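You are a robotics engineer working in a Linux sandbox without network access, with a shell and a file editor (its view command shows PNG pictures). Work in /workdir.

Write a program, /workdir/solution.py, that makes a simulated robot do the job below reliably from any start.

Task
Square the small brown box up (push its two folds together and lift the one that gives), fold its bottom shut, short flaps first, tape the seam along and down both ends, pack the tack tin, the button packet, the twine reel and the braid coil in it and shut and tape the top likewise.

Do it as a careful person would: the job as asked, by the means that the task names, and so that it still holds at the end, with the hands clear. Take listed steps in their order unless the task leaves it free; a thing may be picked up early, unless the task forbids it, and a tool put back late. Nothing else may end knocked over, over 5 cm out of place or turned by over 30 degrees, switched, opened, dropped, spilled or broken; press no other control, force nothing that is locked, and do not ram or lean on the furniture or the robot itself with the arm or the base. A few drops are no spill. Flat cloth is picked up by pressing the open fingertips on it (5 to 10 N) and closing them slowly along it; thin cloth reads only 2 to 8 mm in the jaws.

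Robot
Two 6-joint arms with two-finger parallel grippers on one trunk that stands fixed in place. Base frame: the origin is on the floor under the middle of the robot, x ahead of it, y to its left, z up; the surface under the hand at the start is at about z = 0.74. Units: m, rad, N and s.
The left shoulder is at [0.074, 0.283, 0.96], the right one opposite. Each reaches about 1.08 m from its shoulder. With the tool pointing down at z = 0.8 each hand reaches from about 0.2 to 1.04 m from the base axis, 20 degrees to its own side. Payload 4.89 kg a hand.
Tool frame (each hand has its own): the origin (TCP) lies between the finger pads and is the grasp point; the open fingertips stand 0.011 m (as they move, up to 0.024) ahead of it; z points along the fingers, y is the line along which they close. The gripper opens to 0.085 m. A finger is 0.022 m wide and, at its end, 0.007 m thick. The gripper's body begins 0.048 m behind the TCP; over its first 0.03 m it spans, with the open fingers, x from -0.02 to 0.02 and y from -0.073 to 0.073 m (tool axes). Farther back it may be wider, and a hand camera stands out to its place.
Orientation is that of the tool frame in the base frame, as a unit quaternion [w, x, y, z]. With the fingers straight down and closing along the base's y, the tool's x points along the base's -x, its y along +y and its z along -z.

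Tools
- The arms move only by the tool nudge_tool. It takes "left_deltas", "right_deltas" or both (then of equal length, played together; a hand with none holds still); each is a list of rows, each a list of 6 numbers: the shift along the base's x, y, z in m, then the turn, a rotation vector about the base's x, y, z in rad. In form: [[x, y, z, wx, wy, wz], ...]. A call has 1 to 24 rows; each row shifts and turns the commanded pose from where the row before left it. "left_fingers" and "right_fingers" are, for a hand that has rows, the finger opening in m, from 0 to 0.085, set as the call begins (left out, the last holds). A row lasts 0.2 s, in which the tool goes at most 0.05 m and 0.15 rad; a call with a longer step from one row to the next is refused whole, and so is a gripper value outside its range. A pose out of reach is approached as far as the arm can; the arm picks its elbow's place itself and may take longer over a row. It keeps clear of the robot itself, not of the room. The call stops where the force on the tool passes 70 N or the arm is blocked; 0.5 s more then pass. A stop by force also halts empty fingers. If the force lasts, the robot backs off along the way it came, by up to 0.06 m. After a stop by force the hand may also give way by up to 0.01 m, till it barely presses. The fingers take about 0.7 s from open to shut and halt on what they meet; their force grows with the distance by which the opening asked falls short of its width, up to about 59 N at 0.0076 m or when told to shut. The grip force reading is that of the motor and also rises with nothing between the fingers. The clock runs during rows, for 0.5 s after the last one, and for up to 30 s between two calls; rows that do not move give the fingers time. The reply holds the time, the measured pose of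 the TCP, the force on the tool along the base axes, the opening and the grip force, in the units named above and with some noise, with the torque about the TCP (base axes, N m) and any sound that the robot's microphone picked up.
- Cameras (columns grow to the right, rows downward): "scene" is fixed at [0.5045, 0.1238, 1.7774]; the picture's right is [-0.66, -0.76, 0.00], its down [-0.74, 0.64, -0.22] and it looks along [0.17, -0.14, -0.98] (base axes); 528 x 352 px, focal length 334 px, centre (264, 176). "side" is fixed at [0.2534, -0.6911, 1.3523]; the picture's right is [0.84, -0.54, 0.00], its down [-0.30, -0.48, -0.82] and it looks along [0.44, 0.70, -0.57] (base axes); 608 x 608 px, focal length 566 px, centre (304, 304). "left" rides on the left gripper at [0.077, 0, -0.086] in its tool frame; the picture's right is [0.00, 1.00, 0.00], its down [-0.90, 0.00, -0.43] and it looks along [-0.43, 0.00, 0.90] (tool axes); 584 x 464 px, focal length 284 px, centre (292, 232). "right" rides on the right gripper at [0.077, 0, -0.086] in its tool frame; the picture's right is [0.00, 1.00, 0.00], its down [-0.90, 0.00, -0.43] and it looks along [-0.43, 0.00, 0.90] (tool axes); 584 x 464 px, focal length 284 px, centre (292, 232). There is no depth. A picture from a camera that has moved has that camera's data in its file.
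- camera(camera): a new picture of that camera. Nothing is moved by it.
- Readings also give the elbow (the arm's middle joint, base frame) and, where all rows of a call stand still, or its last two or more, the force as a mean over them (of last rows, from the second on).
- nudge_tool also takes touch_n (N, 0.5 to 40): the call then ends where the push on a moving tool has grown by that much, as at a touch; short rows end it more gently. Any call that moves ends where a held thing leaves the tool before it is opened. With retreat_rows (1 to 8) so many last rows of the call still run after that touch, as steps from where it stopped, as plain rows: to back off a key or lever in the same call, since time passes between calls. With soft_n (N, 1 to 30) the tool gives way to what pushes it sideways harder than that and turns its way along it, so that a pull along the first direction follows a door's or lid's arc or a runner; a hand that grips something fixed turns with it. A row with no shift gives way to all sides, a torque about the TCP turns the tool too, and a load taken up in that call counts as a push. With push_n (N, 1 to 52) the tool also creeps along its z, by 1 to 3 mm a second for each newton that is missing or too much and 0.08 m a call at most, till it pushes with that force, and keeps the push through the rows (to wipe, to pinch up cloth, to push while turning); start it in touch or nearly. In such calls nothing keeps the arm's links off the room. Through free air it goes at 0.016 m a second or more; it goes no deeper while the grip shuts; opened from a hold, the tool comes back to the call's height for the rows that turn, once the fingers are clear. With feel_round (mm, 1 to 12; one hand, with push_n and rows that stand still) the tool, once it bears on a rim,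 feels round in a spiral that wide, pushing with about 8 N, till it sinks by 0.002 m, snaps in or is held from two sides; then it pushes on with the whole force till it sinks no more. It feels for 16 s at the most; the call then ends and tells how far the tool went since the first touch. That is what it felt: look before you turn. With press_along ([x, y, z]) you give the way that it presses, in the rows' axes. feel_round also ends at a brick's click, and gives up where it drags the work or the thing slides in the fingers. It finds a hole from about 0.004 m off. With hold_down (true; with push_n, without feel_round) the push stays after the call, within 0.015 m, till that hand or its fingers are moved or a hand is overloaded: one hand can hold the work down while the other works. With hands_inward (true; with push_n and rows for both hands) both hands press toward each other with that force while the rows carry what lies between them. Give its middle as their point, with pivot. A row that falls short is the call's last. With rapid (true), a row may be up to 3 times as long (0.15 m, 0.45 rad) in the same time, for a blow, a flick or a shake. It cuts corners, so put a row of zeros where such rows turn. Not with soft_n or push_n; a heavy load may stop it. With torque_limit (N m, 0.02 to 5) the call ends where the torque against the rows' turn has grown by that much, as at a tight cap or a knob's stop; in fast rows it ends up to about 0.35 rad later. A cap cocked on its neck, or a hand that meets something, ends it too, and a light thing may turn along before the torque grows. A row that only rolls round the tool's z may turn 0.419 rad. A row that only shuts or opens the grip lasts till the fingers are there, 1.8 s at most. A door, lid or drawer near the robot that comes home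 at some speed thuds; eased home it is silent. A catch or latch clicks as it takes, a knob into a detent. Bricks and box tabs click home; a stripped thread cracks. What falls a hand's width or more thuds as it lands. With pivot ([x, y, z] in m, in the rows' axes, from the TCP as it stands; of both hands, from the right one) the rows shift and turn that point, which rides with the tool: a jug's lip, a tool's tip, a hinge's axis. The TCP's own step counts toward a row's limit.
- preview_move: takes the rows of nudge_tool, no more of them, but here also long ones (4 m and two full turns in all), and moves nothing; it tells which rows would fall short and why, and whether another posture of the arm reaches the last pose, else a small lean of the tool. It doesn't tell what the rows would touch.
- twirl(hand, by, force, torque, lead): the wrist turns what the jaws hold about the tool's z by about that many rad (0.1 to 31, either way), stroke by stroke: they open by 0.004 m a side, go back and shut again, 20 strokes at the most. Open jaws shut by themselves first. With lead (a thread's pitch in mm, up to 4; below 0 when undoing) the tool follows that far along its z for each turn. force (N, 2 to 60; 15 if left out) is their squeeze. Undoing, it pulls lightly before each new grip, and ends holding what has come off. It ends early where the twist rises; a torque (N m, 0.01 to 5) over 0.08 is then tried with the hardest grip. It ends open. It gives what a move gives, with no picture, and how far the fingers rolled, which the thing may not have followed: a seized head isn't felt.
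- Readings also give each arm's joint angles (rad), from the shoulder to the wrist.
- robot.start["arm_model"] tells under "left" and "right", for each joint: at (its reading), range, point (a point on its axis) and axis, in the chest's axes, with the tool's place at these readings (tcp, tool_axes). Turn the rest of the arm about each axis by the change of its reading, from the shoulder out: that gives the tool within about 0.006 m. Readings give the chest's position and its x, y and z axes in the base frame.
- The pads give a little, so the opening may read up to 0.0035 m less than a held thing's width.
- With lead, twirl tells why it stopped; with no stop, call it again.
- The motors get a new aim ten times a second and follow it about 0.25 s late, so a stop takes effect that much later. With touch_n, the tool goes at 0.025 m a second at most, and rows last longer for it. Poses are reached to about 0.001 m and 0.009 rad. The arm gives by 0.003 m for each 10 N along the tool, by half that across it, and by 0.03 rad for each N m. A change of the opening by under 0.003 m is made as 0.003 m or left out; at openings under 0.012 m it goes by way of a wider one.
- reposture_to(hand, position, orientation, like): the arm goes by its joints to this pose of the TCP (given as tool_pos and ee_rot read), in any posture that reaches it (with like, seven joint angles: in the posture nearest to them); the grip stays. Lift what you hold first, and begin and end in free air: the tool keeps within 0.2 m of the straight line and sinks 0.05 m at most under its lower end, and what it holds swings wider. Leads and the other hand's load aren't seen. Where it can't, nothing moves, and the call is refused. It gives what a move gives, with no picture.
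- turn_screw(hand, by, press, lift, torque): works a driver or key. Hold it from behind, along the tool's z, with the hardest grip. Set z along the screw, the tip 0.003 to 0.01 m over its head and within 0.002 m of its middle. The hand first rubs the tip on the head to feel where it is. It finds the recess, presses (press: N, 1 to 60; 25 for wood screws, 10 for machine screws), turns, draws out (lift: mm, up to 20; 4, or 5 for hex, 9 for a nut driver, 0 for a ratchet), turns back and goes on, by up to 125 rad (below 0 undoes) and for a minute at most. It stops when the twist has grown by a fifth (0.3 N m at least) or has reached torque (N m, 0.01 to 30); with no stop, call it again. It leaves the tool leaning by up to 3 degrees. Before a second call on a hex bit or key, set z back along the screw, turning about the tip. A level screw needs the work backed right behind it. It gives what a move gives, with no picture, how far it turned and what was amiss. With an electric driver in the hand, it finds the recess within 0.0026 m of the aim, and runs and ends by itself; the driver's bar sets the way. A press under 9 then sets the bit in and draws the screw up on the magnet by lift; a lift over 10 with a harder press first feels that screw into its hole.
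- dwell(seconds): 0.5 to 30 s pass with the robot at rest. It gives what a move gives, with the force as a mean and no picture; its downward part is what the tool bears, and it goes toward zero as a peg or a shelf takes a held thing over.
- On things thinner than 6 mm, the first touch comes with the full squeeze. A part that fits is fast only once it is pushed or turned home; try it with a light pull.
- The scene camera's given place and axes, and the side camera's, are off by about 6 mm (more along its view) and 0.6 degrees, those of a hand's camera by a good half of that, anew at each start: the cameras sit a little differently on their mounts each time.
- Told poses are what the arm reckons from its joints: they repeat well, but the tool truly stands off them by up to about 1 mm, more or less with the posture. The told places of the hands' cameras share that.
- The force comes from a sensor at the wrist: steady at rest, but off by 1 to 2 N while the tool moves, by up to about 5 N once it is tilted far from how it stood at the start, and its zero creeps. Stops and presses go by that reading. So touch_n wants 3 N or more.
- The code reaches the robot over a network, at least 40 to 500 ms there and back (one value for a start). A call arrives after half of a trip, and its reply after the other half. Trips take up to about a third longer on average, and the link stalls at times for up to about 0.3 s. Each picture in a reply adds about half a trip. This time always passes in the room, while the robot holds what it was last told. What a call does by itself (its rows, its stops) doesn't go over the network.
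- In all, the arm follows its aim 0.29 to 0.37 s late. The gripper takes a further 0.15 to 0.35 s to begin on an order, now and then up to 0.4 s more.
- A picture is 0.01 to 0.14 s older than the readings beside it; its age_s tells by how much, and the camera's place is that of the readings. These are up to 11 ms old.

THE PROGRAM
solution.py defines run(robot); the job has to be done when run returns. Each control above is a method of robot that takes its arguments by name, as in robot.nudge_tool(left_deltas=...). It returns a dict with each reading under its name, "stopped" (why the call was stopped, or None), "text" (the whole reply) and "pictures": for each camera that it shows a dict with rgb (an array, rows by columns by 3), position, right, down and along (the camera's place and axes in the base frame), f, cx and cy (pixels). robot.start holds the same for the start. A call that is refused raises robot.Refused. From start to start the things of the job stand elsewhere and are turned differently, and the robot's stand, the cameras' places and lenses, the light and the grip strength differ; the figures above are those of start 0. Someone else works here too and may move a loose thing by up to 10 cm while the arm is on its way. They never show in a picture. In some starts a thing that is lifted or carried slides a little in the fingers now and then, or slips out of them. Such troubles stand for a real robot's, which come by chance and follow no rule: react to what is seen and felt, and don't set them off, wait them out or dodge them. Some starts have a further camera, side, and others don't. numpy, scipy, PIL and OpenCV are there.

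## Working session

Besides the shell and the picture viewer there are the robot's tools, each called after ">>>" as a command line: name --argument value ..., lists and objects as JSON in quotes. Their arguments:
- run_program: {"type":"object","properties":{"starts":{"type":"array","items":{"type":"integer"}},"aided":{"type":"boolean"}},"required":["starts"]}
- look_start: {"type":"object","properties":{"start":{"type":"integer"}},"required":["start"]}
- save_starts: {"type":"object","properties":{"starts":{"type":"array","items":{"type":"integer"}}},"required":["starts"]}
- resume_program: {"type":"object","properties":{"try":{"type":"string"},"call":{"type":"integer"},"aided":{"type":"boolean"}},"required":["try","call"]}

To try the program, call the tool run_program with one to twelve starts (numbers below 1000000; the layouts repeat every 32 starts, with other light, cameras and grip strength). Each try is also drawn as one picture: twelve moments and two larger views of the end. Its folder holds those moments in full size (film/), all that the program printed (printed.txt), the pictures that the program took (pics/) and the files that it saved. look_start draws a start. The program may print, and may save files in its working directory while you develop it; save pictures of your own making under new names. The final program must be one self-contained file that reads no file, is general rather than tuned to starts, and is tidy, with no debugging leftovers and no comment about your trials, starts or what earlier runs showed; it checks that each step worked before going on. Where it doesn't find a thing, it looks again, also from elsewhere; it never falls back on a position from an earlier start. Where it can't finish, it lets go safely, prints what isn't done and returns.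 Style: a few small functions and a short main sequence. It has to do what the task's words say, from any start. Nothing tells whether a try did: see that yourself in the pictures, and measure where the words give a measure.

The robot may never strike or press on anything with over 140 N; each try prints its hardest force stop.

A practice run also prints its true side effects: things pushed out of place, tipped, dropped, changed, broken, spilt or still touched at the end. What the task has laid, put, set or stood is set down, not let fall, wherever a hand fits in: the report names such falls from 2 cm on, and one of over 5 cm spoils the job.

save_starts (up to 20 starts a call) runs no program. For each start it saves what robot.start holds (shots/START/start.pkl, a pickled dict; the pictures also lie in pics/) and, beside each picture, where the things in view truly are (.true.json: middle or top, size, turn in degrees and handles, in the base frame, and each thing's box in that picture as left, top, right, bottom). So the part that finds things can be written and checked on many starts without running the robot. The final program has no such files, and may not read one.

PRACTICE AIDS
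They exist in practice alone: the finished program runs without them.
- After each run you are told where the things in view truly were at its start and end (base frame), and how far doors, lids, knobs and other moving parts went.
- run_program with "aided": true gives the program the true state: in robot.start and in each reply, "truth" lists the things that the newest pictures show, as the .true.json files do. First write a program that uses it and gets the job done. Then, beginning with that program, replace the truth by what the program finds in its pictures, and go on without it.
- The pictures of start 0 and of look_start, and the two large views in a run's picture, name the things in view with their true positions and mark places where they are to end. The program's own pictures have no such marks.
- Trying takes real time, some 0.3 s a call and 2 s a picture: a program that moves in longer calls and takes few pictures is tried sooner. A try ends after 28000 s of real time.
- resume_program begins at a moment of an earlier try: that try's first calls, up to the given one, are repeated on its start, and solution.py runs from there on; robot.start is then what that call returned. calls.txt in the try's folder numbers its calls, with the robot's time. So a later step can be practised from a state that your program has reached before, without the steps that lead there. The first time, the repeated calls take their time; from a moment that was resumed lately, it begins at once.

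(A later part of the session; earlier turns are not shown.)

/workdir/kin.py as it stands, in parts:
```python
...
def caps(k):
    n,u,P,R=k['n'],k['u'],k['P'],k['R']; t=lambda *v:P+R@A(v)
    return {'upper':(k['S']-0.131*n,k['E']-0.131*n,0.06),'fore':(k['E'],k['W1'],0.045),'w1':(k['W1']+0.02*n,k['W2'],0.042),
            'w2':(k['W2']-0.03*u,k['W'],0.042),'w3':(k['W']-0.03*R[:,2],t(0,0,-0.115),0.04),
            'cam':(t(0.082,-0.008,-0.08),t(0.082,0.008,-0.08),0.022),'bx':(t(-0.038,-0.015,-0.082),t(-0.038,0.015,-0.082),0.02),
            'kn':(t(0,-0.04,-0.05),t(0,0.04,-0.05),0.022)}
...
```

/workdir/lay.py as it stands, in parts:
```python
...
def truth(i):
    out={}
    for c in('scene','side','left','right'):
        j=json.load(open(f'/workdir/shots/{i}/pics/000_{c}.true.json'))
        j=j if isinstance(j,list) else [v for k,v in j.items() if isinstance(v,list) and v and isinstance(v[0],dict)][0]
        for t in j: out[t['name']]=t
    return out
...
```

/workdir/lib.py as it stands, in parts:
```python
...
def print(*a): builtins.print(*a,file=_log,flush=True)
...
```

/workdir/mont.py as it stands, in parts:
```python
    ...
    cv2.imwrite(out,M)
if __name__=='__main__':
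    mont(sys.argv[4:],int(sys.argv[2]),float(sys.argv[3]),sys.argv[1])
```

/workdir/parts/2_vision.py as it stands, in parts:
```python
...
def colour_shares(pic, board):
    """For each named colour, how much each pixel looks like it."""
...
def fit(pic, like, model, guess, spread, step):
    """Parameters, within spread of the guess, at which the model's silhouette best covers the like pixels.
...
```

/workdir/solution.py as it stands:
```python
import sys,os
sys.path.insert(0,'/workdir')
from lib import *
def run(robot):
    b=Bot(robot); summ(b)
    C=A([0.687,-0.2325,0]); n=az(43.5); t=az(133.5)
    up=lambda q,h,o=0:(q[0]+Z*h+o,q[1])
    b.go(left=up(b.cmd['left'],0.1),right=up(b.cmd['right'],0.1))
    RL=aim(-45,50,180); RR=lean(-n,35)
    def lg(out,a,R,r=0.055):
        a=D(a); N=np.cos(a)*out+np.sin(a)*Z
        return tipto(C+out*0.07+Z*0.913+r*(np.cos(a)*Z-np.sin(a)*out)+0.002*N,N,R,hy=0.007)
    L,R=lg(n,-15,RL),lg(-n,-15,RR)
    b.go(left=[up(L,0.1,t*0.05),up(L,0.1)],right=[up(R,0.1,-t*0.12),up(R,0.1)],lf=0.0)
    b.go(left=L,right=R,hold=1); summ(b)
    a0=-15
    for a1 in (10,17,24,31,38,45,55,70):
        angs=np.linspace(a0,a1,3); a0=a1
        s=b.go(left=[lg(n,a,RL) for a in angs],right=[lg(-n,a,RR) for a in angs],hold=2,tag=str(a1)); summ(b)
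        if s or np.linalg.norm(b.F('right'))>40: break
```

```bash
cd /workdir
cat > parts/1_base.py <<'E'
"""Square a flat carton, shut and tape its bottom, pack four things, shut and tape its top.

Angles are in degrees.  A place on the table is (x, y, yaw); a hand's pose is (position, axes).
"""
import itertools
from collections import namedtuple

import cv2
import numpy as np
from scipy.spatial.transform import Rotation

X, Y, Z = np.eye(3)
DOWN = np.diag([-1.0, 1.0, -1.0])
SIDE = {'left': 1, 'right': -1}
CAMERA = np.array([0.077, 0, -0.086])  # in the tool frame
BOARD_TOP = 0.746

# The carton, hinge to hinge, and the thickness of its card.
LENGTH, WIDTH, WALL, FLAP, CARD = 0.2, 0.14, 0.096, 0.07, 0.004

# The standing carton: its place (x across it, y along it), the height of its walls' upper edge
# and the angles of its short and long upper flaps (0 upright, 90 shut).
Box = namedtuple('Box', 'place rim short long')


class Failed(Exception):
    """A step could not be done."""


# ---------------------------------------------------------------- geometry

def sin(a):
    return np.sin(np.radians(a))


def cos(a):
    return np.cos(np.radians(a))


def heading(a):
    return np.array([cos(a), sin(a), 0.0])


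def bearing(v):
    return np.degrees(np.arctan2(v[1], v[0]))


def apart(a, b):
    return np.hypot(a[0] - b[0], a[1] - b[1])


def turn(axis, a):
    return Rotation.from_rotvec(np.radians(a) * axis).as_matrix()


def at(place, x=0.0, y=0.0, z=0.0):
    """A point given in the axes of a place on the board."""
    return np.array([place[0], place[1], BOARD_TOP]) + turn(Z, place[2]) @ (x, y, z)


def aim(azimuth, pitch, roll=0):
    """Axes of a hand that points to the azimuth, pitched down; at roll 0 its camera trails."""
    return turn(Z, azimuth) @ turn(Y, pitch - 90) @ DOWN @ turn(Z, roll)


def shifted(pose, by):
    return pose[0] + by, pose[1]


def fingertips(point, axes, opening, *normals):
    """Pose in which the fingertips just touch the planes through the point with these normals."""
    ahead = np.interp(opening, [0.024, 0.05, 0.068, 0.085], [0.0235, 0.021, 0.017, 0.011])
    half = (0.011, opening / 2 + 0.007)
    return point - ahead * axes[:, 2] + sum(n * (np.abs(n @ axes[:, :2]) @ half) for n in normals), axes


def shoulder(hand):
    return np.array([0.06, 0.42 * SIDE[hand], 0.96])


def wrist_angles(hand, pose):
    """Azimuth of the arm's plane, then the pitch, swing and roll of the tool against that plane (rad)."""
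    wrist = pose[0] - 0.242 * pose[1][:, 2] - shoulder(hand)
    plane = np.arctan2(wrist[1], wrist[0]) + SIDE[hand] * np.arcsin(0.134 / np.hypot(*wrist[:2]))
    return np.r_[plane, Rotation.from_matrix(turn(Z, -np.degrees(plane)) @ pose[1] @ DOWN).as_euler('YXZ')]


def reaches(hand, pose):
    """Whether the arm takes this pose with some room left at the elbow and the wrist."""
    plane, pitch, swing, roll = np.degrees(wrist_angles(hand, pose))
    joint = pose[0] - 0.242 * pose[1][:, 2] - 0.1 * (cos(pitch) * heading(plane) - sin(pitch) * Z) - shoulder(hand)
    return np.hypot(joint @ heading(plane), joint[2]) < 0.795 and abs(swing) < 60 and abs(roll) < 168


def between(hand, start, end, count):
    """Poses from start to end, turning as the wrist does, so that no joint runs into its limit."""
    angles = np.linspace(wrist_angles(hand, start), wrist_angles(hand, end), count + 1)[1:]
    axes = (Rotation.from_euler('z', angles[:, :1]) * Rotation.from_euler('YXZ', angles[:, 1:])).as_matrix() @ DOWN
    return list(zip(np.linspace(start[0], end[0], count + 1)[1:], axes))


def rows(poses):
    """The steps from each pose to the next, as nudge_tool takes them."""
    return np.array([np.r_[b[0] - a[0], Rotation.from_matrix(b[1] @ a[1].T).as_rotvec()]
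                     for a, b in zip(poses, poses[1:])])


# ---------------------------------------------------------------- moving

class Bot:
    """The robot, with the last aim of each hand and what is known of the board and the cameras."""

    def __init__(self, robot):
        self.robot, self.reply = robot, robot.start
        self.aimed = {hand: self.pose(hand) for hand in SIDE}
        self.holding = set()
        self.heard = ''
        self.board = np.array([0.8, -0.2, 0.0])
        self.mount = {hand: np.zeros(3) for hand in SIDE}

    def pose(self, hand):
        w, x, y, z = self.reply[hand + '_ee_rot']
        return np.array(self.reply[hand + '_tool_pos']), Rotation.from_quat([x, y, z, w]).as_matrix()

    def force(self, hand):
        return np.array(self.reply[hand + '_contact_force'])

    def track(self, paths, step, spin):
        """The paths, leg by leg in step with each other, cut into poses one row apart."""
        track = {hand: [self.aimed[hand]] for hand in paths}
        for ends in zip(*paths.values()):
            count, excess = 0, 2
            while excess > 1:
                count = max(count + 1, int(count * excess))
                legs = {hand: between(hand, track[hand][-1], end, count) for hand, end in zip(paths, ends)}
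                steps = np.vstack([rows(track[hand][-1:] + legs[hand]) for hand in paths]).reshape(-1, 2, 3)
                excess = (np.linalg.norm(steps, axis=2) / (step, np.radians(spin))).max()
            for hand in paths:
                track[hand] += legs[hand]
        return {hand: poses[1:] for hand, poses in track.items()}

    def follow(self, paths, openings, step=0.04, spin=8, rest=0, **options):
        """Take the hands along their paths; tells whether a touch ended the move."""
        track = {hand: poses + poses[-1:] * rest for hand, poses in self.track(paths, step, spin).items()}
        fingers = {hand + '_fingers': width for hand, width in openings.items() if width is not None}
        while all(track.values()):
            deltas = {hand + '_deltas': rows([self.aimed[hand]] + track[hand][:24]).tolist() for hand in track}
            self.reply = self.robot.nudge_tool(**deltas, **fingers, **options)
            self.heard += self.reply.get('heard') or ''
            stop = self.reply['stopped'] or next((key for key in self.reply if 'out of reach' in key), None)
            fingers = {}
            if not stop:
                self.aimed.update({hand: poses[:24][-1] for hand, poses in track.items()})
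                track = {hand: poses[24:] for hand, poses in track.items()}
                continue
            self.aimed.update({hand: self.pose(hand) for hand in track})
            if 'force on the tool changed' in stop:
                return True
            if 'left the tool' not in stop or self.holding & set(track):
                raise Failed(stop)
            done = np.argmin(sum(np.array([np.linalg.norm(p - self.aimed[hand][0]) for p, _ in track[hand][:24]])
                                 for hand in track))
            track = {hand: poses[done:] for hand, poses in track.items()}
        return False

    def move(self, hand, *path, opening=None, **options):
        return self.follow({hand: path}, {hand: opening}, **options)

    def move_both(self, *path, openings=(None, None), **options):
        """Each point of the path is a pair: the left hand's pose and the right hand's."""
        return self.follow(dict(zip(SIDE, zip(*path))), dict(zip(SIDE, openings)), **options)

    def feel(self, hand, pose, force=4):
        """Go slowly toward the pose; tells whether the hand met something."""
        return self.move(hand, pose, step=0.005, touch_n=force)

    def press(self, hand, force):
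        """Bear down from where the hand is and stay so."""
        self.move(hand, self.aimed[hand], rest=8, push_n=force, press_along=[0, 0, -1], hold_down=True)
        self.aimed[hand] = self.pose(hand)

    def grip(self, hand, opening):
        self.move(hand, self.aimed[hand], opening=opening, rest=5)
        self.holding.add(hand)

    def release(self, hand, opening):
        self.holding.discard(hand)
        self.move(hand, self.aimed[hand], opening=opening, rest=4)

    def wait(self, seconds):
        self.reply = self.robot.dwell(seconds=seconds)

    def raised(self, hand, height):
        """The hand's aim, lifted to at least this height over the board."""
        return shifted(self.aimed[hand], Z * max(0, BOARD_TOP + height - self.aimed[hand][0][2]))

    def park(self, hand):
        self.move(hand, (shoulder(hand) + (0.46, 0.02 * SIDE[hand], 0.15), DOWN))


E
python3 - <<'E'
s=open('/workdir/parts/2_vision.py').read()
s+='''def look(bot, hand, target, azimuth, elevation, distance, roll=0):
    """A picture of the target from the hand's camera, without the fingers, and its colour shares."""
    sight = aim(azimuth, elevation, roll)
    axes = sight @ turn(Y, 10)
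    bot.move(hand, (target - distance * sight[:, 2] - axes @ CAMERA, axes), rest=1)
    pic = dict(bot.robot.camera(camera=hand)['pictures'][hand])
    pic['rgb'] = pic['rgb'][:275]
    pic['position'] = np.array(pic['position']) + axes @ bot.mount[hand]
    return pic, colour_shares(pic, board_model(*bot.board))


def find(bot, hand, name, model, colours, guess, spread, step, least, distance=0.45):
    """Parameters of a thing near the guess; looks from other sides while it doesn't show clearly."""
    for swing, elevation in ((0, 55), (-25, 62), (25, 50)):
        for _ in range(2):
            middle = np.vstack(model(*guess)).mean(0)
            pic, shares = look(bot, hand, middle, bearing(middle - shoulder(hand)) + swing, elevation, distance)
            like = sum(shares[colour] * part for colour, part in colours.items())
            found, contrast = fit(pic, like, model, guess, spread, step)
            if contrast < least:
                break
            if apart(found, guess) < 0.04:
                return found
            guess = found
    raise Failed(f'the {name} is not to be seen')


def block(xs, ys, zs):
    return np.array(list(itertools.product(xs, ys, zs)))


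def drum(x, y, radius, zs):
    return np.array([[x + radius * cos(a), y + radius * sin(a), z] for a in range(0, 360, 20) for z in zs])


def placed(bodies, x, y, yaw):
    axes = np.array([heading(yaw), heading(yaw + 90), Z])
    return [body @ axes + (x, y, BOARD_TOP) for body in bodies]


def board_model(*place):
    return placed([block((-0.18, 0.18), (-0.44, 0.44), (0,))], *place)


def lying_model(x, y, yaw, angle=1.2, under=LENGTH, side=WIDTH, far=WALL / 2 + FLAP):
    """The carton lying on a wall, open toward the robot; its side walls stand at the angle."""
    wall = block((-WALL / 2 - FLAP, far), (-under / 2, under / 2), (0, CARD))
    return placed([np.vstack([wall, wall + (0, -side * cos(angle), side * sin(angle) + CARD)])], x, y, yaw)


def standing_model(box):
    across, along = WIDTH / 2, LENGTH / 2
    bodies = [block((-across - 0.002, across + 0.002), (-along - 0.002, along + 0.002), (0, box.rim))]
    for s in (-1, 1):
        bodies.append(np.array([[x, s * (along - r * sin(box.short)), box.rim - CARD + r * cos(box.short)]
                                for x in (CARD - across, across - CARD) for r in (0, FLAP)]))
        bodies.append(np.array([[s * (across - r * sin(box.long)), y, box.rim + r * cos(box.long)]
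                                for y in (-along, along) for r in (0, FLAP)]))
    return placed(bodies, *box.place)


def find_lying(bot, place, angle=1.2, hand='right', **size):
    """Place of the lying carton, and the angle of its side walls."""
    found = find(bot, hand, 'lying box', lambda *p: lying_model(*p, **size), {'card': 1}, (*place, angle),
                 (0.12, 0.12, 20, 0), (0.03, 0.03, 10, 8 * (angle > 10)), 0.7)
    return found[:3], found[3]


def find_standing(bot, box):
    place = find(bot, 'right', 'standing box', lambda *p: standing_model(box._replace(place=p)), {'card': 1},
                 box.place, (0.12, 0.12, 20), (0.03, 0.03, 10), 0.7)
    return box._replace(place=place)


def survey(bot):
    """Find the board and the flat carton, and from the carton how far each hand's camera is off."""
    def fit_board(pic, shares, spread):
        return fit(pic, shares['board'] + shares['card'] / 2, board_model, bot.board, spread, (0.04, 0.04, 4))[0]

    def fit_flat(hand, roll):
        middle = at(flat, y=-WIDTH / 2)
        pic, shares = look(bot, hand, middle, bearing(middle - shoulder(hand)), 60, 0.47, roll)
        found, contrast = fit(pic, shares['card'], lying_model, flat, (0.03, 0.03, 0), (0.015, 0.015, 4))
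        if contrast < 0.7:
            raise Failed('the flat box is not to be seen')
        return found

    def correct(hand, seen):
        error = bot.aimed[hand][1].T @ (at(flat, y=-WIDTH / 2) - at(seen, y=-WIDTH / 2))
        ray = turn(Y, -10) @ Z
        bot.mount[hand] += error - ray * (error @ ray)

    scene = bot.robot.camera(camera='scene')['pictures']['scene']
    bot.board = fit_board(scene, colour_shares(scene, board_model(*bot.board)), (0.2, 0.3, 0))
    bot.park('left')
    flat, _ = find_lying(bot, (bot.board[0], bot.board[1] + WIDTH / 2, bot.board[2]))
    views = [fit_flat('right', roll) for roll in (90, -90)]
    flat = np.mean(views, axis=0)
    correct('right', views[1])
    bot.board = fit_board(*look(bot, 'right', at(bot.board), 0, 65, 0.52), (0.04, 0.04, 0))
    bot.park('right')
    correct('left', fit_flat('left', 0))
    bot.park('left')
    return flat


'''
open('/workdir/parts/2_vision.py','w').write(s)
E
cat > parts/3_square.py <<'E'
# ---------------------------------------------------------------- squaring and turning the carton

def work_place(bot, left_of_middle):
    """Where both arms get at the standing box: near the board's front edge, turned for taping."""
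    return np.array([max(bot.board[0] - 0.075, 0.68), min(bot.board[1] + left_of_middle, -0.2), 60])


def slide_flat(bot, flat):
    """Slide the flat carton to where the fingers have room at both folds."""
    goal = np.array([np.clip(0.77, bot.board[0] - 0.05, bot.board[0] + 0.04), bot.board[1] - 0.035])
    for _ in range(3):
        middle = at(flat, y=-WIDTH / 2)
        if apart(middle, goal) < 0.015:
            return flat
        shift = np.r_[goal - middle[:2], 0]
        pose = fingertips(middle + 0.01 * Z, aim(flat[2], 90), 0.085)
        bot.move('right', shifted(pose, 0.1 * Z), shifted(pose, 0.02 * Z), opening=0.085)
        bot.feel('right', shifted(pose, -0.012 * Z))
        bot.press('right', 7)
        bot.move('right', shifted(bot.aimed['right'], shift - 0.002 * Z), step=0.01)
        bot.move('right', bot.raised('right', 0.1))
        flat, _ = find_lying(bot, flat + shift)
    raise Failed('the flat box does not slide')


def right_fold(flat, angle):
    """The fold that rises as the side walls turn up to the angle."""
    return at(flat, 0, -LENGTH / 2 - WIDTH * cos(angle) - CARD * sin(angle),
              0.0015 + WIDTH * sin(angle) - CARD / 2 * (1 - cos(angle)))


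def left_stop(flat, squeeze, lean=-2):
    """The left fingers, reaching forward, with their side against the fold that stays down."""
    axes = turn(Z, flat[2]) @ turn(X, -lean) @ aim(0, 50, 90)
    return fingertips(at(flat, 0, LENGTH / 2 - squeeze, 0.0015), axes, 0, heading(flat[2] + 90), Z)


def lift_fold(bot, flat):
    """Push the two folds together and lift the right one till the walls stand upright."""
    def paddle(angle, squeeze):
        axes = turn(Z, flat[2]) @ turn(X, np.interp(angle, [20, 50], [-10, 0])) @ aim(0, 90, -90)
        inward = heading(flat[2] + 90)
        pose = fingertips(right_fold(flat, angle) + squeeze * inward, axes, 0.05)
        return shifted(pose, 0.011 * axes[:, 0])

    def pair(angle):
        squeeze = np.interp(angle, [8, 20, 35, 50], [0.016, 0.011, 0.005, 0.002])
        return left_stop(flat, squeeze - CARD * sin(angle)), paddle(angle, squeeze)

    beside = left_stop(flat, -0.008), paddle(0, -0.008)
    bot.move_both(*[[shifted(p, h * Z) for p in beside] for h in (0.12, 0.045)], openings=(0, 0.05))
    if bot.move_both(beside, step=0.005, touch_n=6):
        raise Failed('something lies under the fingers beside the folds')
    bot.move_both(pair(0), step=0.005, rest=1)
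    if max(np.linalg.norm(bot.force(hand)) for hand in SIDE) < 20:
        raise Failed('the folds are not between the fingers')
    bot.move_both(*[pair(a) for a in range(2, 36, 3)], rest=1)
    if np.linalg.norm(bot.force('right')) > 25:
        raise Failed('the fold does not give')
    bot.move_both(*[pair(a) for a in range(38, 51, 4)])
    bot.move('left', left_stop(flat, -0.003, 35), spin=5)
    bot.move('right', *[paddle(a, 0.002) for a in np.linspace(56, 92, 7)], rest=2)
    bot.move('right', *[paddle(a, 0) for a in np.linspace(84, 30, 8)], paddle(30, -0.03))


def break_creases(bot, flat):
    """Hook the lifted fold and bend the walls well past square, so that they spring back to square."""
    def hook(angle, outward=0.0):
        axes = turn(Z, flat[2]) @ turn(X, 25) @ DOWN
        tip = right_fold(flat, angle) + (0.005 - outward) * heading(flat[2] + 90) - 0.013 * Z
        return tip - axes @ (0, -0.0425, 0.011), axes

    def past(angle):
        return shifted(top, WIDTH * (-cos(angle) * heading(flat[2] + 90) + (sin(angle) - 1) * Z))

    bot.move('right', shifted(hook(32, 0.025), 0.06 * Z), hook(32, 0.015), opening=0.085)
    bot.move('right', *[hook(a) for a in np.linspace(32, 90, 10)])
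    bot.move('right', shifted(hook(90, 0.006), -0.014 * Z), step=0.005)
    bot.press('right', 9)
    if bot.force('right')[2] < 4:
        raise Failed('the lifted fold is not under the hand')
    away = shifted(bot.aimed['left'], 0.025 * heading(flat[2] + 90) + 0.05 * Z)
    bot.move('left', away, shifted(away, (-0.1, 0.1, 0.17)))
    top = shifted(bot.aimed['right'], -0.002 * Z)
    bot.move('right', *[past(a) for a in np.linspace(93, 130, 12)], rest=1)
    bot.wait(6)
    bot.move('right', *[shifted(past(a), 0.004 * Z) for a in np.linspace(124, 94, 6)],
             shifted(past(94), (0, -0.03, 0.03)), shifted(past(94), (-0.05, -0.05, 0.12)))
    bot.park('left')


def square_up(bot, flat):
    flat = slide_flat(bot, flat)
    lift_fold(bot, flat)
    break_creases(bot, flat)
    place, angle = find_lying(bot, flat + (0, 0.02, 0), 87)
    if abs(angle - 90) > 14:
        raise Failed('the box does not stay square')
    return place, angle


def stand_up(bot, lying, flap, far, goal):
    """Pinch the upper flap of the lying carton, swing the carton upright and set it down at the goal.

    flap: where that flap's middle line is, sideways and up; far: the carton's far end.
    """
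    near = WALL / 2 + FLAP
    middle = np.array([0, flap[0] / 2, flap[1] / 2])
    grasp = np.array([0.03 - near, *flap]) - middle

    def carried(tilt, place, gap):
        swing = turn(Y, tilt)
        height = gap + far * sin(tilt) + middle[2] * cos(tilt)
        axes = turn(Z, place[2]) @ swing
        return at(place, z=height) + axes @ grasp, axes @ aim(0, 0, -90)

    start = np.r_[at(lying, y=middle[1])[:2], lying[2]]
    pinch = at(lying, 0.03 - near, *flap), aim(lying[2], 10, -90)
    before = shifted(pinch, -0.06 * pinch[1][:, 2])
    bot.move('right', shifted(before, (-0.02, 0, 0.08)), before, opening=0.045)
    if bot.feel('right', pinch, 5):
        raise Failed('the fingers met the edge of the flap')
    tipped = np.r_[at(start, x=far * (1 - cos(10)) + middle[2] * sin(10))[:2], start[2]]
    bot.move('right', carried(10, tipped, 0), opening=0, step=0.012, rest=3)
    bot.holding.add('right')
    if bot.reply['right_grip_width'] < 0.0015:
        raise Failed('the flap is not in the fingers')
    upright = np.r_[goal[0], start[1:]]
    bot.move('right', *[carried(10 + 80 * k, tipped + (upright - tipped) * k, 0.012) for k in np.linspace(0.1, 1, 10)],
             step=0.02, spin=5)
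    bot.move('right', *[carried(90, upright + (goal - upright) * k, 0.015) for k in np.linspace(0.2, 1, 5)],
             step=0.015, spin=5)
    bot.feel('right', carried(90, goal, -0.004))
    bot.release('right', 0.03)
    bot.move('right', shifted(bot.aimed['right'], 0.055 * Z))


def turn_over(bot, box, goal):
    """Clamp the box between both hands, lay it on its end, then stand it up with its taped bottom down."""
    def clamp(place, height, tilt, gap):
        frame = turn(Z, place[2] - 90) @ turn(Y, tilt)
        return [fingertips(at(place, side * (WIDTH / 2 + CARD / 2 + gap), 0, height),
                           frame @ turn(Y, 20) @ turn(Z, -40 * side) @ aim(0, 0, 90 * side), 0.05,
                           side * heading(place[2])) for side in SIDE.values()]

    height = box.rim - WALL / 2
    end = np.array([goal[0] - 0.015, box.place[1], 95])
    bot.move_both([shifted(p, 0.14 * Z) for p in clamp(box.place, height, 0, 0.03)], clamp(box.place, height, 0, 0.02),
                  openings=(0.05, 0.05))
    bot.move_both(clamp(box.place, height, 0, -0.004), step=0.005, rest=2)
    if min(side * bot.force(hand) @ heading(box.place[2]) for hand, side in SIDE.items()) < 3:
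        raise Failed('the box is not between the hands')
    bot.move_both(*[clamp(box.place + (end - box.place) * min(1, 2 * k), 0.015 + max(
        height * cos(90 * k) + (LENGTH / 2 + 0.002) * sin(90 * k), height), 90 * k, -0.004)
        for k in np.linspace(0, 1, 16)], step=0.012, spin=4)
    bot.move_both(clamp(end, LENGTH / 2 + 0.002, 90, -0.004), step=0.006, rest=1)
    bot.move_both(clamp(end, LENGTH / 2 + 0.002, 90, 0.015), step=0.006)
    bot.move_both([shifted(p, (-0.1, 0, 0.13)) for p in clamp(end, LENGTH / 2, 50, 0.04)])
    bot.park('left')
    lying, _ = find_lying(bot, end - (0, 0, 90), 90, under=WIDTH + CARD, side=LENGTH, far=WALL / 2 + 0.002)
    stand_up(bot, lying, (0, LENGTH + CARD / 2), WALL / 2 + 0.002, goal - (0, 0, 90))
    return find_standing(bot, Box(goal, WALL + 0.002, 0, 0))


E
cat > parts/4_shut.py <<'E'
# ---------------------------------------------------------------- flaps and tape

def on_flaps(box, long, angle, hands, side=1, radius=0.045, along=0.0):
    """Both hands' poses against the outer (side 1) or inner (side -1) faces of a pair of flaps."""
    poses = []
    for sign, (axes, opening) in zip(SIDE.values(), hands):
        out = sign * heading(box.place[2] + (0 if long else 90))
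        hinge = at(box.place, 0, along, box.rim - (0 if long else CARD)) + out * (WIDTH if long else LENGTH) / 2
        face = side * (cos(angle) * out + sin(angle) * Z)
        point = hinge + radius * (cos(angle) * Z - sin(angle) * out) + CARD * face
        if side * angle < 0 < side:
            point, face = hinge + FLAP * (cos(angle) * Z - sin(angle) * out) + CARD * out - 0.015 * Z, out
        poses.append(fingertips(point, axes, opening, face))
    return poses


def bend(bot, box, long, hands, start, end, back, seconds, **where):
    """Bend a pair of flaps from start to end, hold them there and ease them back."""
    def arc(a, b):
        return [on_flaps(box, long, angle, hands, **where) for angle in np.linspace(a, b, int(abs(b - a) / 9) + 2)]

    def lifted(poses):
        return [(np.r_[p[:2], BOARD_TOP + box.rim + FLAP + 0.04], axes) for p, axes in poses]

    first = arc(start, end)[0]
    bot.move_both(lifted(first), openings=[opening for _, opening in hands])
    if bot.move_both(first, step=0.005, touch_n=6):
        raise Failed('the fingers met the edge of a flap')
    jammed = bot.move_both(*arc(start, end), touch_n=22)
    bot.wait(seconds)
    bot.move_both(*arc(end, back)[1:])
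    bot.move_both(lifted(bot.aimed.values()))
    return not jammed


def fold_flaps(bot, box):
    """Fold the short flaps past flat, so that they stay down, then the long ones, which spring half open."""
    yaw = box.place[2]
    bend(bot, box, False, [(aim(yaw - 90, 68), 0.024), (aim(yaw + 90, 90), 0.024)], -12, 147, 70, 8)
    bot.park('left')
    box = find_standing(bot, box._replace(short=88))
    yaw = box.place[2]
    if not bend(bot, box, True, [(aim(yaw - 90, 50), 0), (aim(yaw, 55), 0.024)], box.long - 14, 95, 42, 5, along=0.05):
        raise Failed('the long flaps jam')
    bot.park('left')
    return find_standing(bot, box._replace(long=50))


def hold_down(bot, box, x, y, azimuth, opening):
    """Bear on the top of the box with the left fingertips."""
    pose = fingertips(at(box.place, x, y, box.rim + CARD / 2), aim(box.place[2] + azimuth, 50), opening, Z)
    bot.move('left', shifted(pose, 0.07 * Z), opening=opening)
    bot.move('left', shifted(pose, 0.003 * Z), step=0.01)
    bot.press('left', 18)
    if abs(bot.aimed['left'][0][2] - pose[0][2]) > 0.008:
        raise Failed('the long flaps do not go down')


# The tape gun in its own axes: from the middle of its roller, x toward its nose, y toward its blade.
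GUN_AXIS = 0.029  # height of the middle plane of the lying gun
GUN_GRASP = np.array([-0.186, 0.033, 0.003]), aim(0, 62, 180)
ROLLER = 0.012


def gun_model(*place):
    return placed([block((-0.294, -0.157), (0.022, 0.044), (0.014, 0.044)), drum(-0.102, 0.06, 0.0525, (0.005, 0.053))],
                  *place)


def holding_gun(roller, axes):
    return roller + axes @ GUN_GRASP[0], axes @ GUN_GRASP[1]


def take_gun(bot, gun):
    pose = holding_gun(at(gun, z=GUN_AXIS), turn(Z, gun[2]))
    bot.move('right', shifted(pose, 0.2 * Z), shifted(pose, 0.05 * Z), opening=0.06)
    if bot.feel('right', pose, 6):
        raise Failed('the fingers met the tape gun from above')
    bot.grip('right', 0)
    if abs(bot.reply['right_grip_width'] - 0.022) > 0.004:
        raise Failed('the handle of the tape gun is not in the fingers')
    bot.move('right', shifted(pose, 0.03 * Z), step=0.005)
    bot.move('right', shifted(pose, 0.2 * Z), step=0.015)


def lay_gun(bot, gun):
    pose = holding_gun(at(gun, z=GUN_AXIS), turn(Z, gun[2]))
    bot.move('right', shifted(pose, 0.2 * Z), shifted(pose, 0.025 * Z), step=0.015, spin=4)
    bot.feel('right', shifted(pose, -0.01 * Z), 6)
    bot.release('right', 0.06)
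    bot.move('right', shifted(pose, 0.2 * Z))


def run_tape(bot, box):
    """Roll the tape up one end, along the seam and down the other end, and cut it."""
    along, top, end = heading(box.place[2] + 90), box.rim + CARD / 2, LENGTH / 2 + CARD / 2 + ROLLER

    def roller(y, z, lean):
        nose, blade = -cos(lean) * Z - sin(lean) * along, sin(lean) * Z - cos(lean) * along
        return holding_gun(at(box.place, 0, y, z), np.column_stack([nose, blade, np.cross(nose, blade)]))

    def roller_now():
        position, axes = bot.pose('right')
        return turn(Z, -box.place[2]) @ (position - axes @ GUN_GRASP[1].T @ GUN_GRASP[0] - at(box.place))

    def roll(*path, step=0.008):
        bot.move('right', *[roller(*point) for point in path], step=step, spin=4)

    low = top - 0.055
    roll((-end - 0.04, top + 0.03, -10), (-end - 0.025, low, -10), step=0.015)
    bot.heard = ''
    if not bot.feel('right', roller(-end + 0.025, low, -10)):
        raise Failed('the tape gun did not meet the box')
    wall = roller_now()[1]
    roll((wall + 0.007, low, -10), (wall + 0.007, top, -10), step=0.005)
    roll((wall + 0.008, top + 0.007, -10), (wall + 0.012, top + 0.01, -10), (wall + 0.025, top + 0.01, -10), step=0.003)
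    roll((-0.025, top + 0.009, -10))
    if 'rip' not in bot.heard:
        raise Failed('the tape does not stick')
    bot.move('left', shifted(bot.aimed['left'], 0.05 * Z), step=0.015)
    hold_down(bot, box, 0.056, 0.02, -120, 0)
    far = wall + 2 * end
    roll((0.03, top + 0.009, 20), (far - 0.018, top + 0.009, 50), step=0.012)
    roll((far - 0.009, top + 0.01, 50), (far - 0.003, top + 0.006, 50), (far - 0.002, top - 0.003, 50), step=0.004)
    roll((far - 0.003, low, 50))
    for lean in (42, 36, 30):
        roll((far - 0.003, low, lean))
        if 'snap' in bot.heard:
            break
    roll((far + 0.03, low, lean), (far + 0.03, top + 0.04, lean), step=0.015)
    bot.move('left', shifted(bot.aimed['left'], 0.06 * Z), step=0.015)
    bot.park('left')
    roll((0, top + 0.06, 0), step=0.015)
    if 'snap' not in bot.heard:
        raise Failed('the tape is not cut')


def tape_seam(bot, box):
    guess = (*at(bot.board, 0.14, -0.375)[:2], bot.board[2])
    hold_down(bot, box, 0, 0.06, -90, 0.085)
    gun = find(bot, 'right', 'tape gun', gun_model, {'red': 1, 'orange': 1}, guess, (0.12, 0.12, 30), (0.02, 0.02, 10), 0.6)
    take_gun(bot, gun)
    run_tape(bot, box)
    lay_gun(bot, gun)
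    return find_standing(bot, box._replace(long=90))


E
cat > parts/5_pack.py <<'E'
# ---------------------------------------------------------------- packing

# A thing to pack: its length and width (equal where it is round), its height and its colours.
Thing = namedtuple('Thing', 'name length width height colours')
THINGS = (Thing('button packet', 0.075, 0.048, 0.03, {'blue': 1, 'white': 0.7}),
          Thing('tack tin', 0.055, 0.055, 0.03, {'black': 1, 'white': 1}),
          Thing('twine reel', 0.054, 0.054, 0.038, {'card': 1}),
          Thing('braid coil', 0.056, 0.056, 0.025, {'red': 1}))


def thing_model(thing):
    if thing.length == thing.width:
        body = drum(0, 0, thing.width / 2, (0, thing.height))
    else:
        body = block((-thing.length / 2, thing.length / 2), (-thing.width / 2, thing.width / 2), (0, thing.height))
    return lambda *place: placed([body], *place)


def find_thing(bot, hand, thing, guess, spread, distance):
    oblong = thing.length != thing.width
    return find(bot, hand, thing.name, thing_model(thing), thing.colours, guess, (spread, spread, 60 * oblong),
                (0.02, 0.02, 45 * oblong), 0.5, distance)


def flare(bot, box):
    """Bend the long flaps outward, to make room for the hand."""
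    yaw = box.place[2]
    bend(bot, box, True, [(aim(yaw - 90, 55), 0), (aim(yaw, 72), 0)], 14, -95, -40, 5, side=-1, radius=0.052, along=0.04)
    bot.park('left')
    return find_standing(bot, box._replace(long=-57))


def choose_grasp(thing, place, others):
    """The hand and pose for a thing: upright with the right hand if it reaches, and clear of the others."""
    azimuths = np.arange(0, 360, 15) if thing.length == thing.width else place[2] + np.array([90, 270])

    def room(pose):
        fingers = [pose[0] + 0.05 * side * pose[1][:, 1] for side in (-1, 1)]
        return min([0.08] + [apart(finger, other) for finger in fingers for other in others])

    for hand, pitch in [('right', 90)] + [(hand, pitch) for pitch in (90, 75, 60, 50, 42) for hand in SIDE]:
        tip = at(place, z=max(thing.height - 0.017, 0.009))
        poses = [fingertips(tip, aim(a, pitch, 180), thing.length, Z) for a in azimuths]
        poses = [shifted(pose, 0.01 * cos(pitch) * heading(bearing(pose[1][:, 2]))) for pose in poses]
        poses = [pose for pose in poses if reaches(hand, pose) and reaches(hand, shifted(pose, 0.06 * Z))]
        if poses:
            return hand, max(poses, key=lambda pose: room(pose) + 0.005 * pose[1][1, 0])
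    raise Failed(f'the {thing.name} is out of reach')


def over(pose, height):
    """The pose, lifted to a height over the board and drawn in toward the robot as it rises."""
    rise = BOARD_TOP + height - pose[0][2]
    return shifted(pose, rise * Z - 0.4 * max(0, rise - 0.06) * heading(bearing(pose[0])))


def take(bot, hand, thing, pose):
    bot.move(hand, over(pose, 0.24), shifted(pose, 0.06 * Z), shifted(pose, 0.035 * Z),
             opening=min(thing.length + 0.022, 0.085))
    if bot.feel(hand, pose):
        raise Failed(f'the fingers met the {thing.name} from above')
    bot.grip(hand, thing.length - 0.004)
    if bot.reply[hand + '_grip_force'] < 8:
        raise Failed(f'the {thing.name} is not in the fingers')
    bot.move(hand, shifted(pose, 0.06 * Z), step=0.015)


def set_down(bot, hand, thing, pose):
    bot.move(hand, shifted(pose, 0.025 * Z), step=0.012)
    if not bot.feel(hand, shifted(pose, -0.015 * Z)):
        raise Failed(f'the {thing.name} found nothing to stand on')
    bot.release(hand, min(thing.length + 0.012, 0.085))


def bring_near(bot, hand, thing, pose, place, box, others):
    """Put a far thing where the right hand can take it from above."""
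    spots = [(x, box.place[1] + y) for x in box.place[0] + np.array([-0.06, 0]) for y in (0.28, 0.34)]
    spot = max(spots, key=lambda s: min([0.12] + [apart(s, other) for other in others]))
    swing = turn(Z, bearing(np.subtract(spot, shoulder(hand)[:2])) - bearing(at(place) - shoulder(hand)))
    goal = at((*spot, 0)) + swing @ (pose[0] - at(place)), swing @ pose[1]
    bot.move(hand, shifted(goal, 0.06 * Z), step=0.025, spin=5)
    set_down(bot, hand, thing, goal)
    bot.move(hand, shifted(goal, 0.06 * Z), over(goal, 0.24))
    bot.park(hand)
    return np.r_[spot, place[2] + bearing(swing[:, 0])]


def put_in(bot, thing, pose, box, row, floor):
    """Lower a thing into one half of the box, the hand's camera over the other half."""
    goal = at(box.place, 0.033 * row, 0, floor + pose[0][2] - BOARD_TOP), aim(box.place[2] + 90 - 90 * row, 90)
    above = shifted(goal, Z * (box.rim + FLAP + 0.025 - floor))
    bot.move('right', over(pose, above[0][2] - BOARD_TOP), above, step=0.025, spin=6)
    set_down(bot, 'right', thing, goal)
    bot.move('right', above, step=0.025)


def pack(bot, box):
    """Pack the things in two stacks, side by side in the middle, where the folding flaps pass clear of them."""
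    guess = (*at(bot.board, 0, 0.33)[:2], 0)
    places = {thing.name: find_thing(bot, 'right', thing, guess, 0.22, 0.5) for thing in THINGS}
    floors = {1: 2 * CARD, -1: 2 * CARD}
    for layer in (THINGS[:2], THINGS[2:]):
        for row, thing in sorted(zip(floors, layer), key=lambda t: apart(places[t[1].name], shoulder('right'))):
            place = places.pop(thing.name)
            for _ in range(3):
                hand, _ = choose_grasp(thing, place, places.values())
                if hand == 'left':
                    bot.park('right')
                place = find_thing(bot, hand, thing, place, 0.12, 0.38)
                hand, pose = choose_grasp(thing, place, places.values())
                take(bot, hand, thing, pose)
                if hand == 'right' and pose[1][2, 2] < -0.99:
                    put_in(bot, thing, pose, box, row, floors[row])
                    break
                place = bring_near(bot, hand, thing, pose, place, box, places.values())
            floors[row] += thing.height
            box = find_standing(bot, box)
    return box


def slide_box(bot, box, goal):
    """Draw the packed box along the board by a short flap."""
    if apart(box.place, goal) < 0.025:
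        return box

    def pinch(place):
        return at(place, 0, -LENGTH / 2, box.rim + FLAP - 0.025), aim(place[2], 90)

    bot.move('right', shifted(pinch(box.place), 0.06 * Z), opening=0.04)
    bot.feel('right', pinch(box.place))
    bot.grip('right', 0)
    bot.move('right', pinch(goal), step=0.008, spin=2)
    bot.release('right', 0.04)
    bot.move('right', shifted(pinch(goal), 0.07 * Z))
    return find_standing(bot, box._replace(place=goal))


E
cat > parts/6_main.py <<'E'
# ---------------------------------------------------------------- the job

def run(robot):
    bot = Bot(robot)
    flat = survey(bot)
    lying, angle = square_up(bot, flat)
    stand_up(bot, lying, (-WIDTH * cos(angle), WIDTH * sin(angle) + CARD / 2), WALL / 2 + FLAP, work_place(bot, 0.05))
    box = find_standing(bot, Box(work_place(bot, 0.05), WALL + FLAP + 0.001, 0, 0))
    box = tape_seam(bot, fold_flaps(bot, box))
    box = turn_over(bot, box, work_place(bot, -0.03))
    box = pack(bot, flare(bot, box))
    box = slide_box(bot, box, work_place(bot, 0.05))
    box = tape_seam(bot, fold_flaps(bot, box))
    bot.park('right')
E
cat > build.sh <<'E'
#!/bin/bash
cat /workdir/parts/*.py > /workdir/core.py
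E
chmod +x build.sh; ./build.sh; wc -l core.py; python3 -c "import core"
```

```text
837 core.py
```

```bash
cd /workdir; cat > mock.py <<'E'
"""offline run of core.py on ideal things: reach, joint limits, clearances per step"""
import sys,re,numpy as np,kin,lay
from scipy.spatial.transform import Rotation as Rot
src=open('/workdir/core.py').read()
src=re.sub(r"raise Failed\((?!f'the \{thing.name\} is out|stop)",'str(',src)
G={}; exec(compile(src,'core','exec'),G); A=np.array
SKIP={'nudge_tool','follow','move','move_both','feel','press','grip','release','roll','<listcomp>','<lambda>','mfind','<dictcomp>','attempt','retry','again'}
class Robot:
    def __init__(s):
        s.P={'left':(A([0.65,0.35,1.0]),G['DOWN']),'right':(A([0.65,-0.25,1.0]),G['DOWN'])}; s.w={'left':.085,'right':.085}; s.start=s.rep(); s.W={}; s.pts=None; s.n=0; s.t=0
    def rep(s):
        r={'stopped':None,'heard':'rip snap','pictures':{k:dict(rgb=np.zeros((9,9,3)),position=np.zeros(3)) for k in('left','right','scene')},'time_s':0}
        for h,(p,R) in s.P.items():
            q=Rot.from_matrix(R).as_quat(); r[h+'_tool_pos']=p; r[h+'_ee_rot']=[q[3],*q[:3]]; r[h+'_contact_force']=[0,0,0]; r[h+'_grip_width']=s.w[h]; r[h+'_grip_force']=20
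        return r
    def camera(s,camera): s.t+=2; return s.rep()
    def dwell(s,seconds): s.t+=seconds; return s.rep()
    def nudge_tool(s,**a):
        f=sys._getframe(1); names=[]
        while f and f.f_code.co_name!='run':
            if f.f_code.co_name not in SKIP: names.append(f.f_code.co_name+(':%d'%f.f_lineno if not names else ''))
            f=f.f_back
        tag='<'.join(names[:2]); s.n+=1
        n=len(next(v for k,v in a.items() if 'deltas' in k)); assert n<=24; s.t+=0.2*n+0.8
        for i in range(n):
            for h in s.P:
                if h+'_deltas' in a:
                    d=A(a[h+'_deltas'][i]); assert np.linalg.norm(d[:3])<=0.05 and np.linalg.norm(d[3:])<=0.15,(tag,d)
                    s.P[h]=(s.P[h][0]+d[:3],Rot.from_rotvec(d[3:]).as_matrix()@s.P[h][1])
            if i%2 and i<n-1: continue
            K={h:kin.ik(h,*s.P[h]) for h in s.P}
            def note(k,v,x=''):
                if v>s.W.get((tag,k),(-9,))[0]: s.W[(tag,k)]=(v,x)
            for h,k in K.items():
                if h+'_deltas' not in a: continue
                q=k['q']; h=h[0]
                note(h+'L',k['L']-0.797); note(h+'j4',q[2]-2.8); note(h+'j5',max(q[3]-4.72,-1.1-q[3])); note(h+'j7',abs(q[5])-3.0); note(h+'j6',abs(q[4]-1.571)-1.25)
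                v,x=kin.low(k,s.edge); note(h+'low',0.02-v,x)
                if s.pts is not None and not any(w in tag for w in('stand_up','turn_over','slide_box')):
                    for nm,(p,e,r) in kin.caps(k).items():
                        X=p+(e-p)*np.linspace(0,1,6)[:,None]; note(h+'box',0.0-(np.linalg.norm(X[:,None]-s.pts,axis=2).min()-r),nm)
            g=kin.gap(K['left'],K['right']); note('gap',0.02-g[0],g[1]+'/'+g[2])
        return s.rep()
def layout(i):
    t=lay.truth(i); T={3:(0.884,-0.312),12:(0.871,-0.306)}
    b=T[i] if i in T else t['packing board']['centre'][:2]
    try: f=lay.flat(t); f=A([*(f[:2]+0.07*G['heading'](np.degrees(f[2])+90)[:2]),np.degrees(f[2])])
    except: f=A([b[0]-0.005,b[1]+0.07,0])
    return A([*b,0.]),f,{n:A([*t[n]['centre'][:2],t[n]['yaw']]) for n in lay.ITEMS}
def run(i):
    board,flat,items=layout(i); r=Robot(); r.edge=board[0]-0.2; first=[1]
    def mfind(bot,hand,name,model,colours,guess,spread,step,least,distance=0.45,**k):
        m=np.vstack(model(*guess)).mean(0); G['look'](bot,hand,m,G['bearing'](m-G['shoulder'](hand)),55,distance)
        g=A(guess,float)
        if name=='lying box' and first: first.pop(); g[:3]=flat
        if name in items: g=items.pop(name)
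        if name=='standing box':
            P=[]
            for b in model(*g):
                if len(b)==4: P+=[b[0]+(b[1]-b[0])*u+(b[2]-b[0])*v for u in np.linspace(0,1,6) for v in np.linspace(0,1,14)]
                else: P+=[b[0]+(b[1]-b[0])*u+(b[4]-b[0])*v+(b[2]-b[0])*w for u in np.linspace(0,1,7) for v in np.linspace(0,1,9) for w in np.linspace(0,1,11) if v in(0,1) or w in(0,1)]
            r.pts=A(P)
        return g
    G['find']=mfind; G['colour_shares']=lambda *a:dict(card=0,board=0)
    G['fit']=lambda pic,like,model,guess,*a:(board if model is G['board_model'] else A(guess),1)
    try: G['run'](r)
    except G['Failed'] as e: print(i,'FAILED',e)
    return r
if __name__=='__main__':
    L=[int(a) for a in sys.argv[1:]] or range(32); W={}
    for i in L:
        r=run(i)
        for k,(v,x) in r.W.items():
            if v>0: W.setdefault(k,[]).append((round(v,3),i,x))
    print('calls',r.n,'time',r.t)
    for k,v in W.items(): print('%-38s %-6s n=%d'%(k[0],k[1],len(v)),' '.join('%.3f@%d%s'%(a,b,c and ':'+c) for a,b,c in sorted(v)[::-1][:3]))
E
time python3 mock.py 5 0 16 7 11 28 2>&1 | tail -70
```

```text
calls 264 time 886.0000000000005
lift_fold:427<square_up                llow   n=6 0.005@28:kn 0.005@16:kn 0.005@11:kn
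lift_fold:429<square_up                llow   n=6 0.005@28:kn 0.005@16:kn 0.005@11:kn
lift_fold:432<square_up                llow   n=6 0.005@28:kn 0.005@16:kn 0.005@11:kn
lift_fold:435<square_up                llow   n=6 0.005@28:kn 0.005@16:kn 0.005@11:kn
lift_fold:436<square_up                llow   n=6 0.017@28:cam 0.017@16:cam 0.017@11:cam
bend:568<fold_flaps                    lbox   n=6 0.017@28:kn 0.017@16:kn 0.017@11:kn
bend:568<fold_flaps                    rbox   n=6 0.018@28:kn 0.018@16:kn 0.018@11:kn
bend:568<fold_flaps                    gap    n=6 0.013@28:kn/kn 0.013@16:kn/kn 0.013@11:kn/kn
bend:570<fold_flaps                    lbox   n=6 0.017@28:kn 0.017@16:kn 0.017@11:kn
bend:570<fold_flaps                    rbox   n=6 0.018@28:kn 0.018@16:kn 0.018@11:kn
bend:570<fold_flaps                    gap    n=6 0.010@28:kn/kn 0.010@16:kn/kn 0.010@11:kn/kn
hold_down:592<tape_seam                lbox   n=6 0.006@28:kn 0.006@16:kn 0.006@11:kn
hold_down:593<tape_seam                lbox   n=6 0.006@28:kn 0.006@16:kn 0.006@11:kn
bend:568<flare                         lbox   n=6 0.010@28:kn 0.010@16:kn 0.010@11:kn
bend:570<flare                         lbox   n=6 0.010@28:kn 0.010@16:kn 0.010@11:kn
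set_down:756<put_in                    rbox   n=6 0.015@28:bx 0.015@16:bx 0.015@11:bx
set_down:758<put_in                    rbox   n=6 0.015@28:bx 0.015@16:bx 0.015@11:bx
park:198<survey                        lL     n=2 0.031@16 0.001@28
look:274<fit_flat                      lL     n=2 0.058@16 0.027@28
bend:565<fold_flaps                    rL     n=3 0.023@7 0.018@28 0.013@16
bend:566<fold_flaps                    rL     n=3 0.021@7 0.016@28 0.011@16
bend:571<fold_flaps                    lL     n=1 0.008@16
bend:565<flare                         lL     n=1 0.003@16
bend:566<flare                         lL     n=1 0.003@16
take:746<pack                          rbox   n=2 0.038@28:w2 0.004@16:w1
take:748<pack                          rbox   n=2 0.035@28:w1 0.004@16:w1
bend:568<fold_flaps                    rL     n=2 0.010@7 0.005@28
take:744<pack                          rbox   n=1 0.033@28:w2
take:751<pack                          rbox   n=1 0.032@28:w2
bring_near:767<pack                    rbox   n=1 0.016@28:fore
real	0m28.037s
user	0m28.166s
sys	0m0.062s
```

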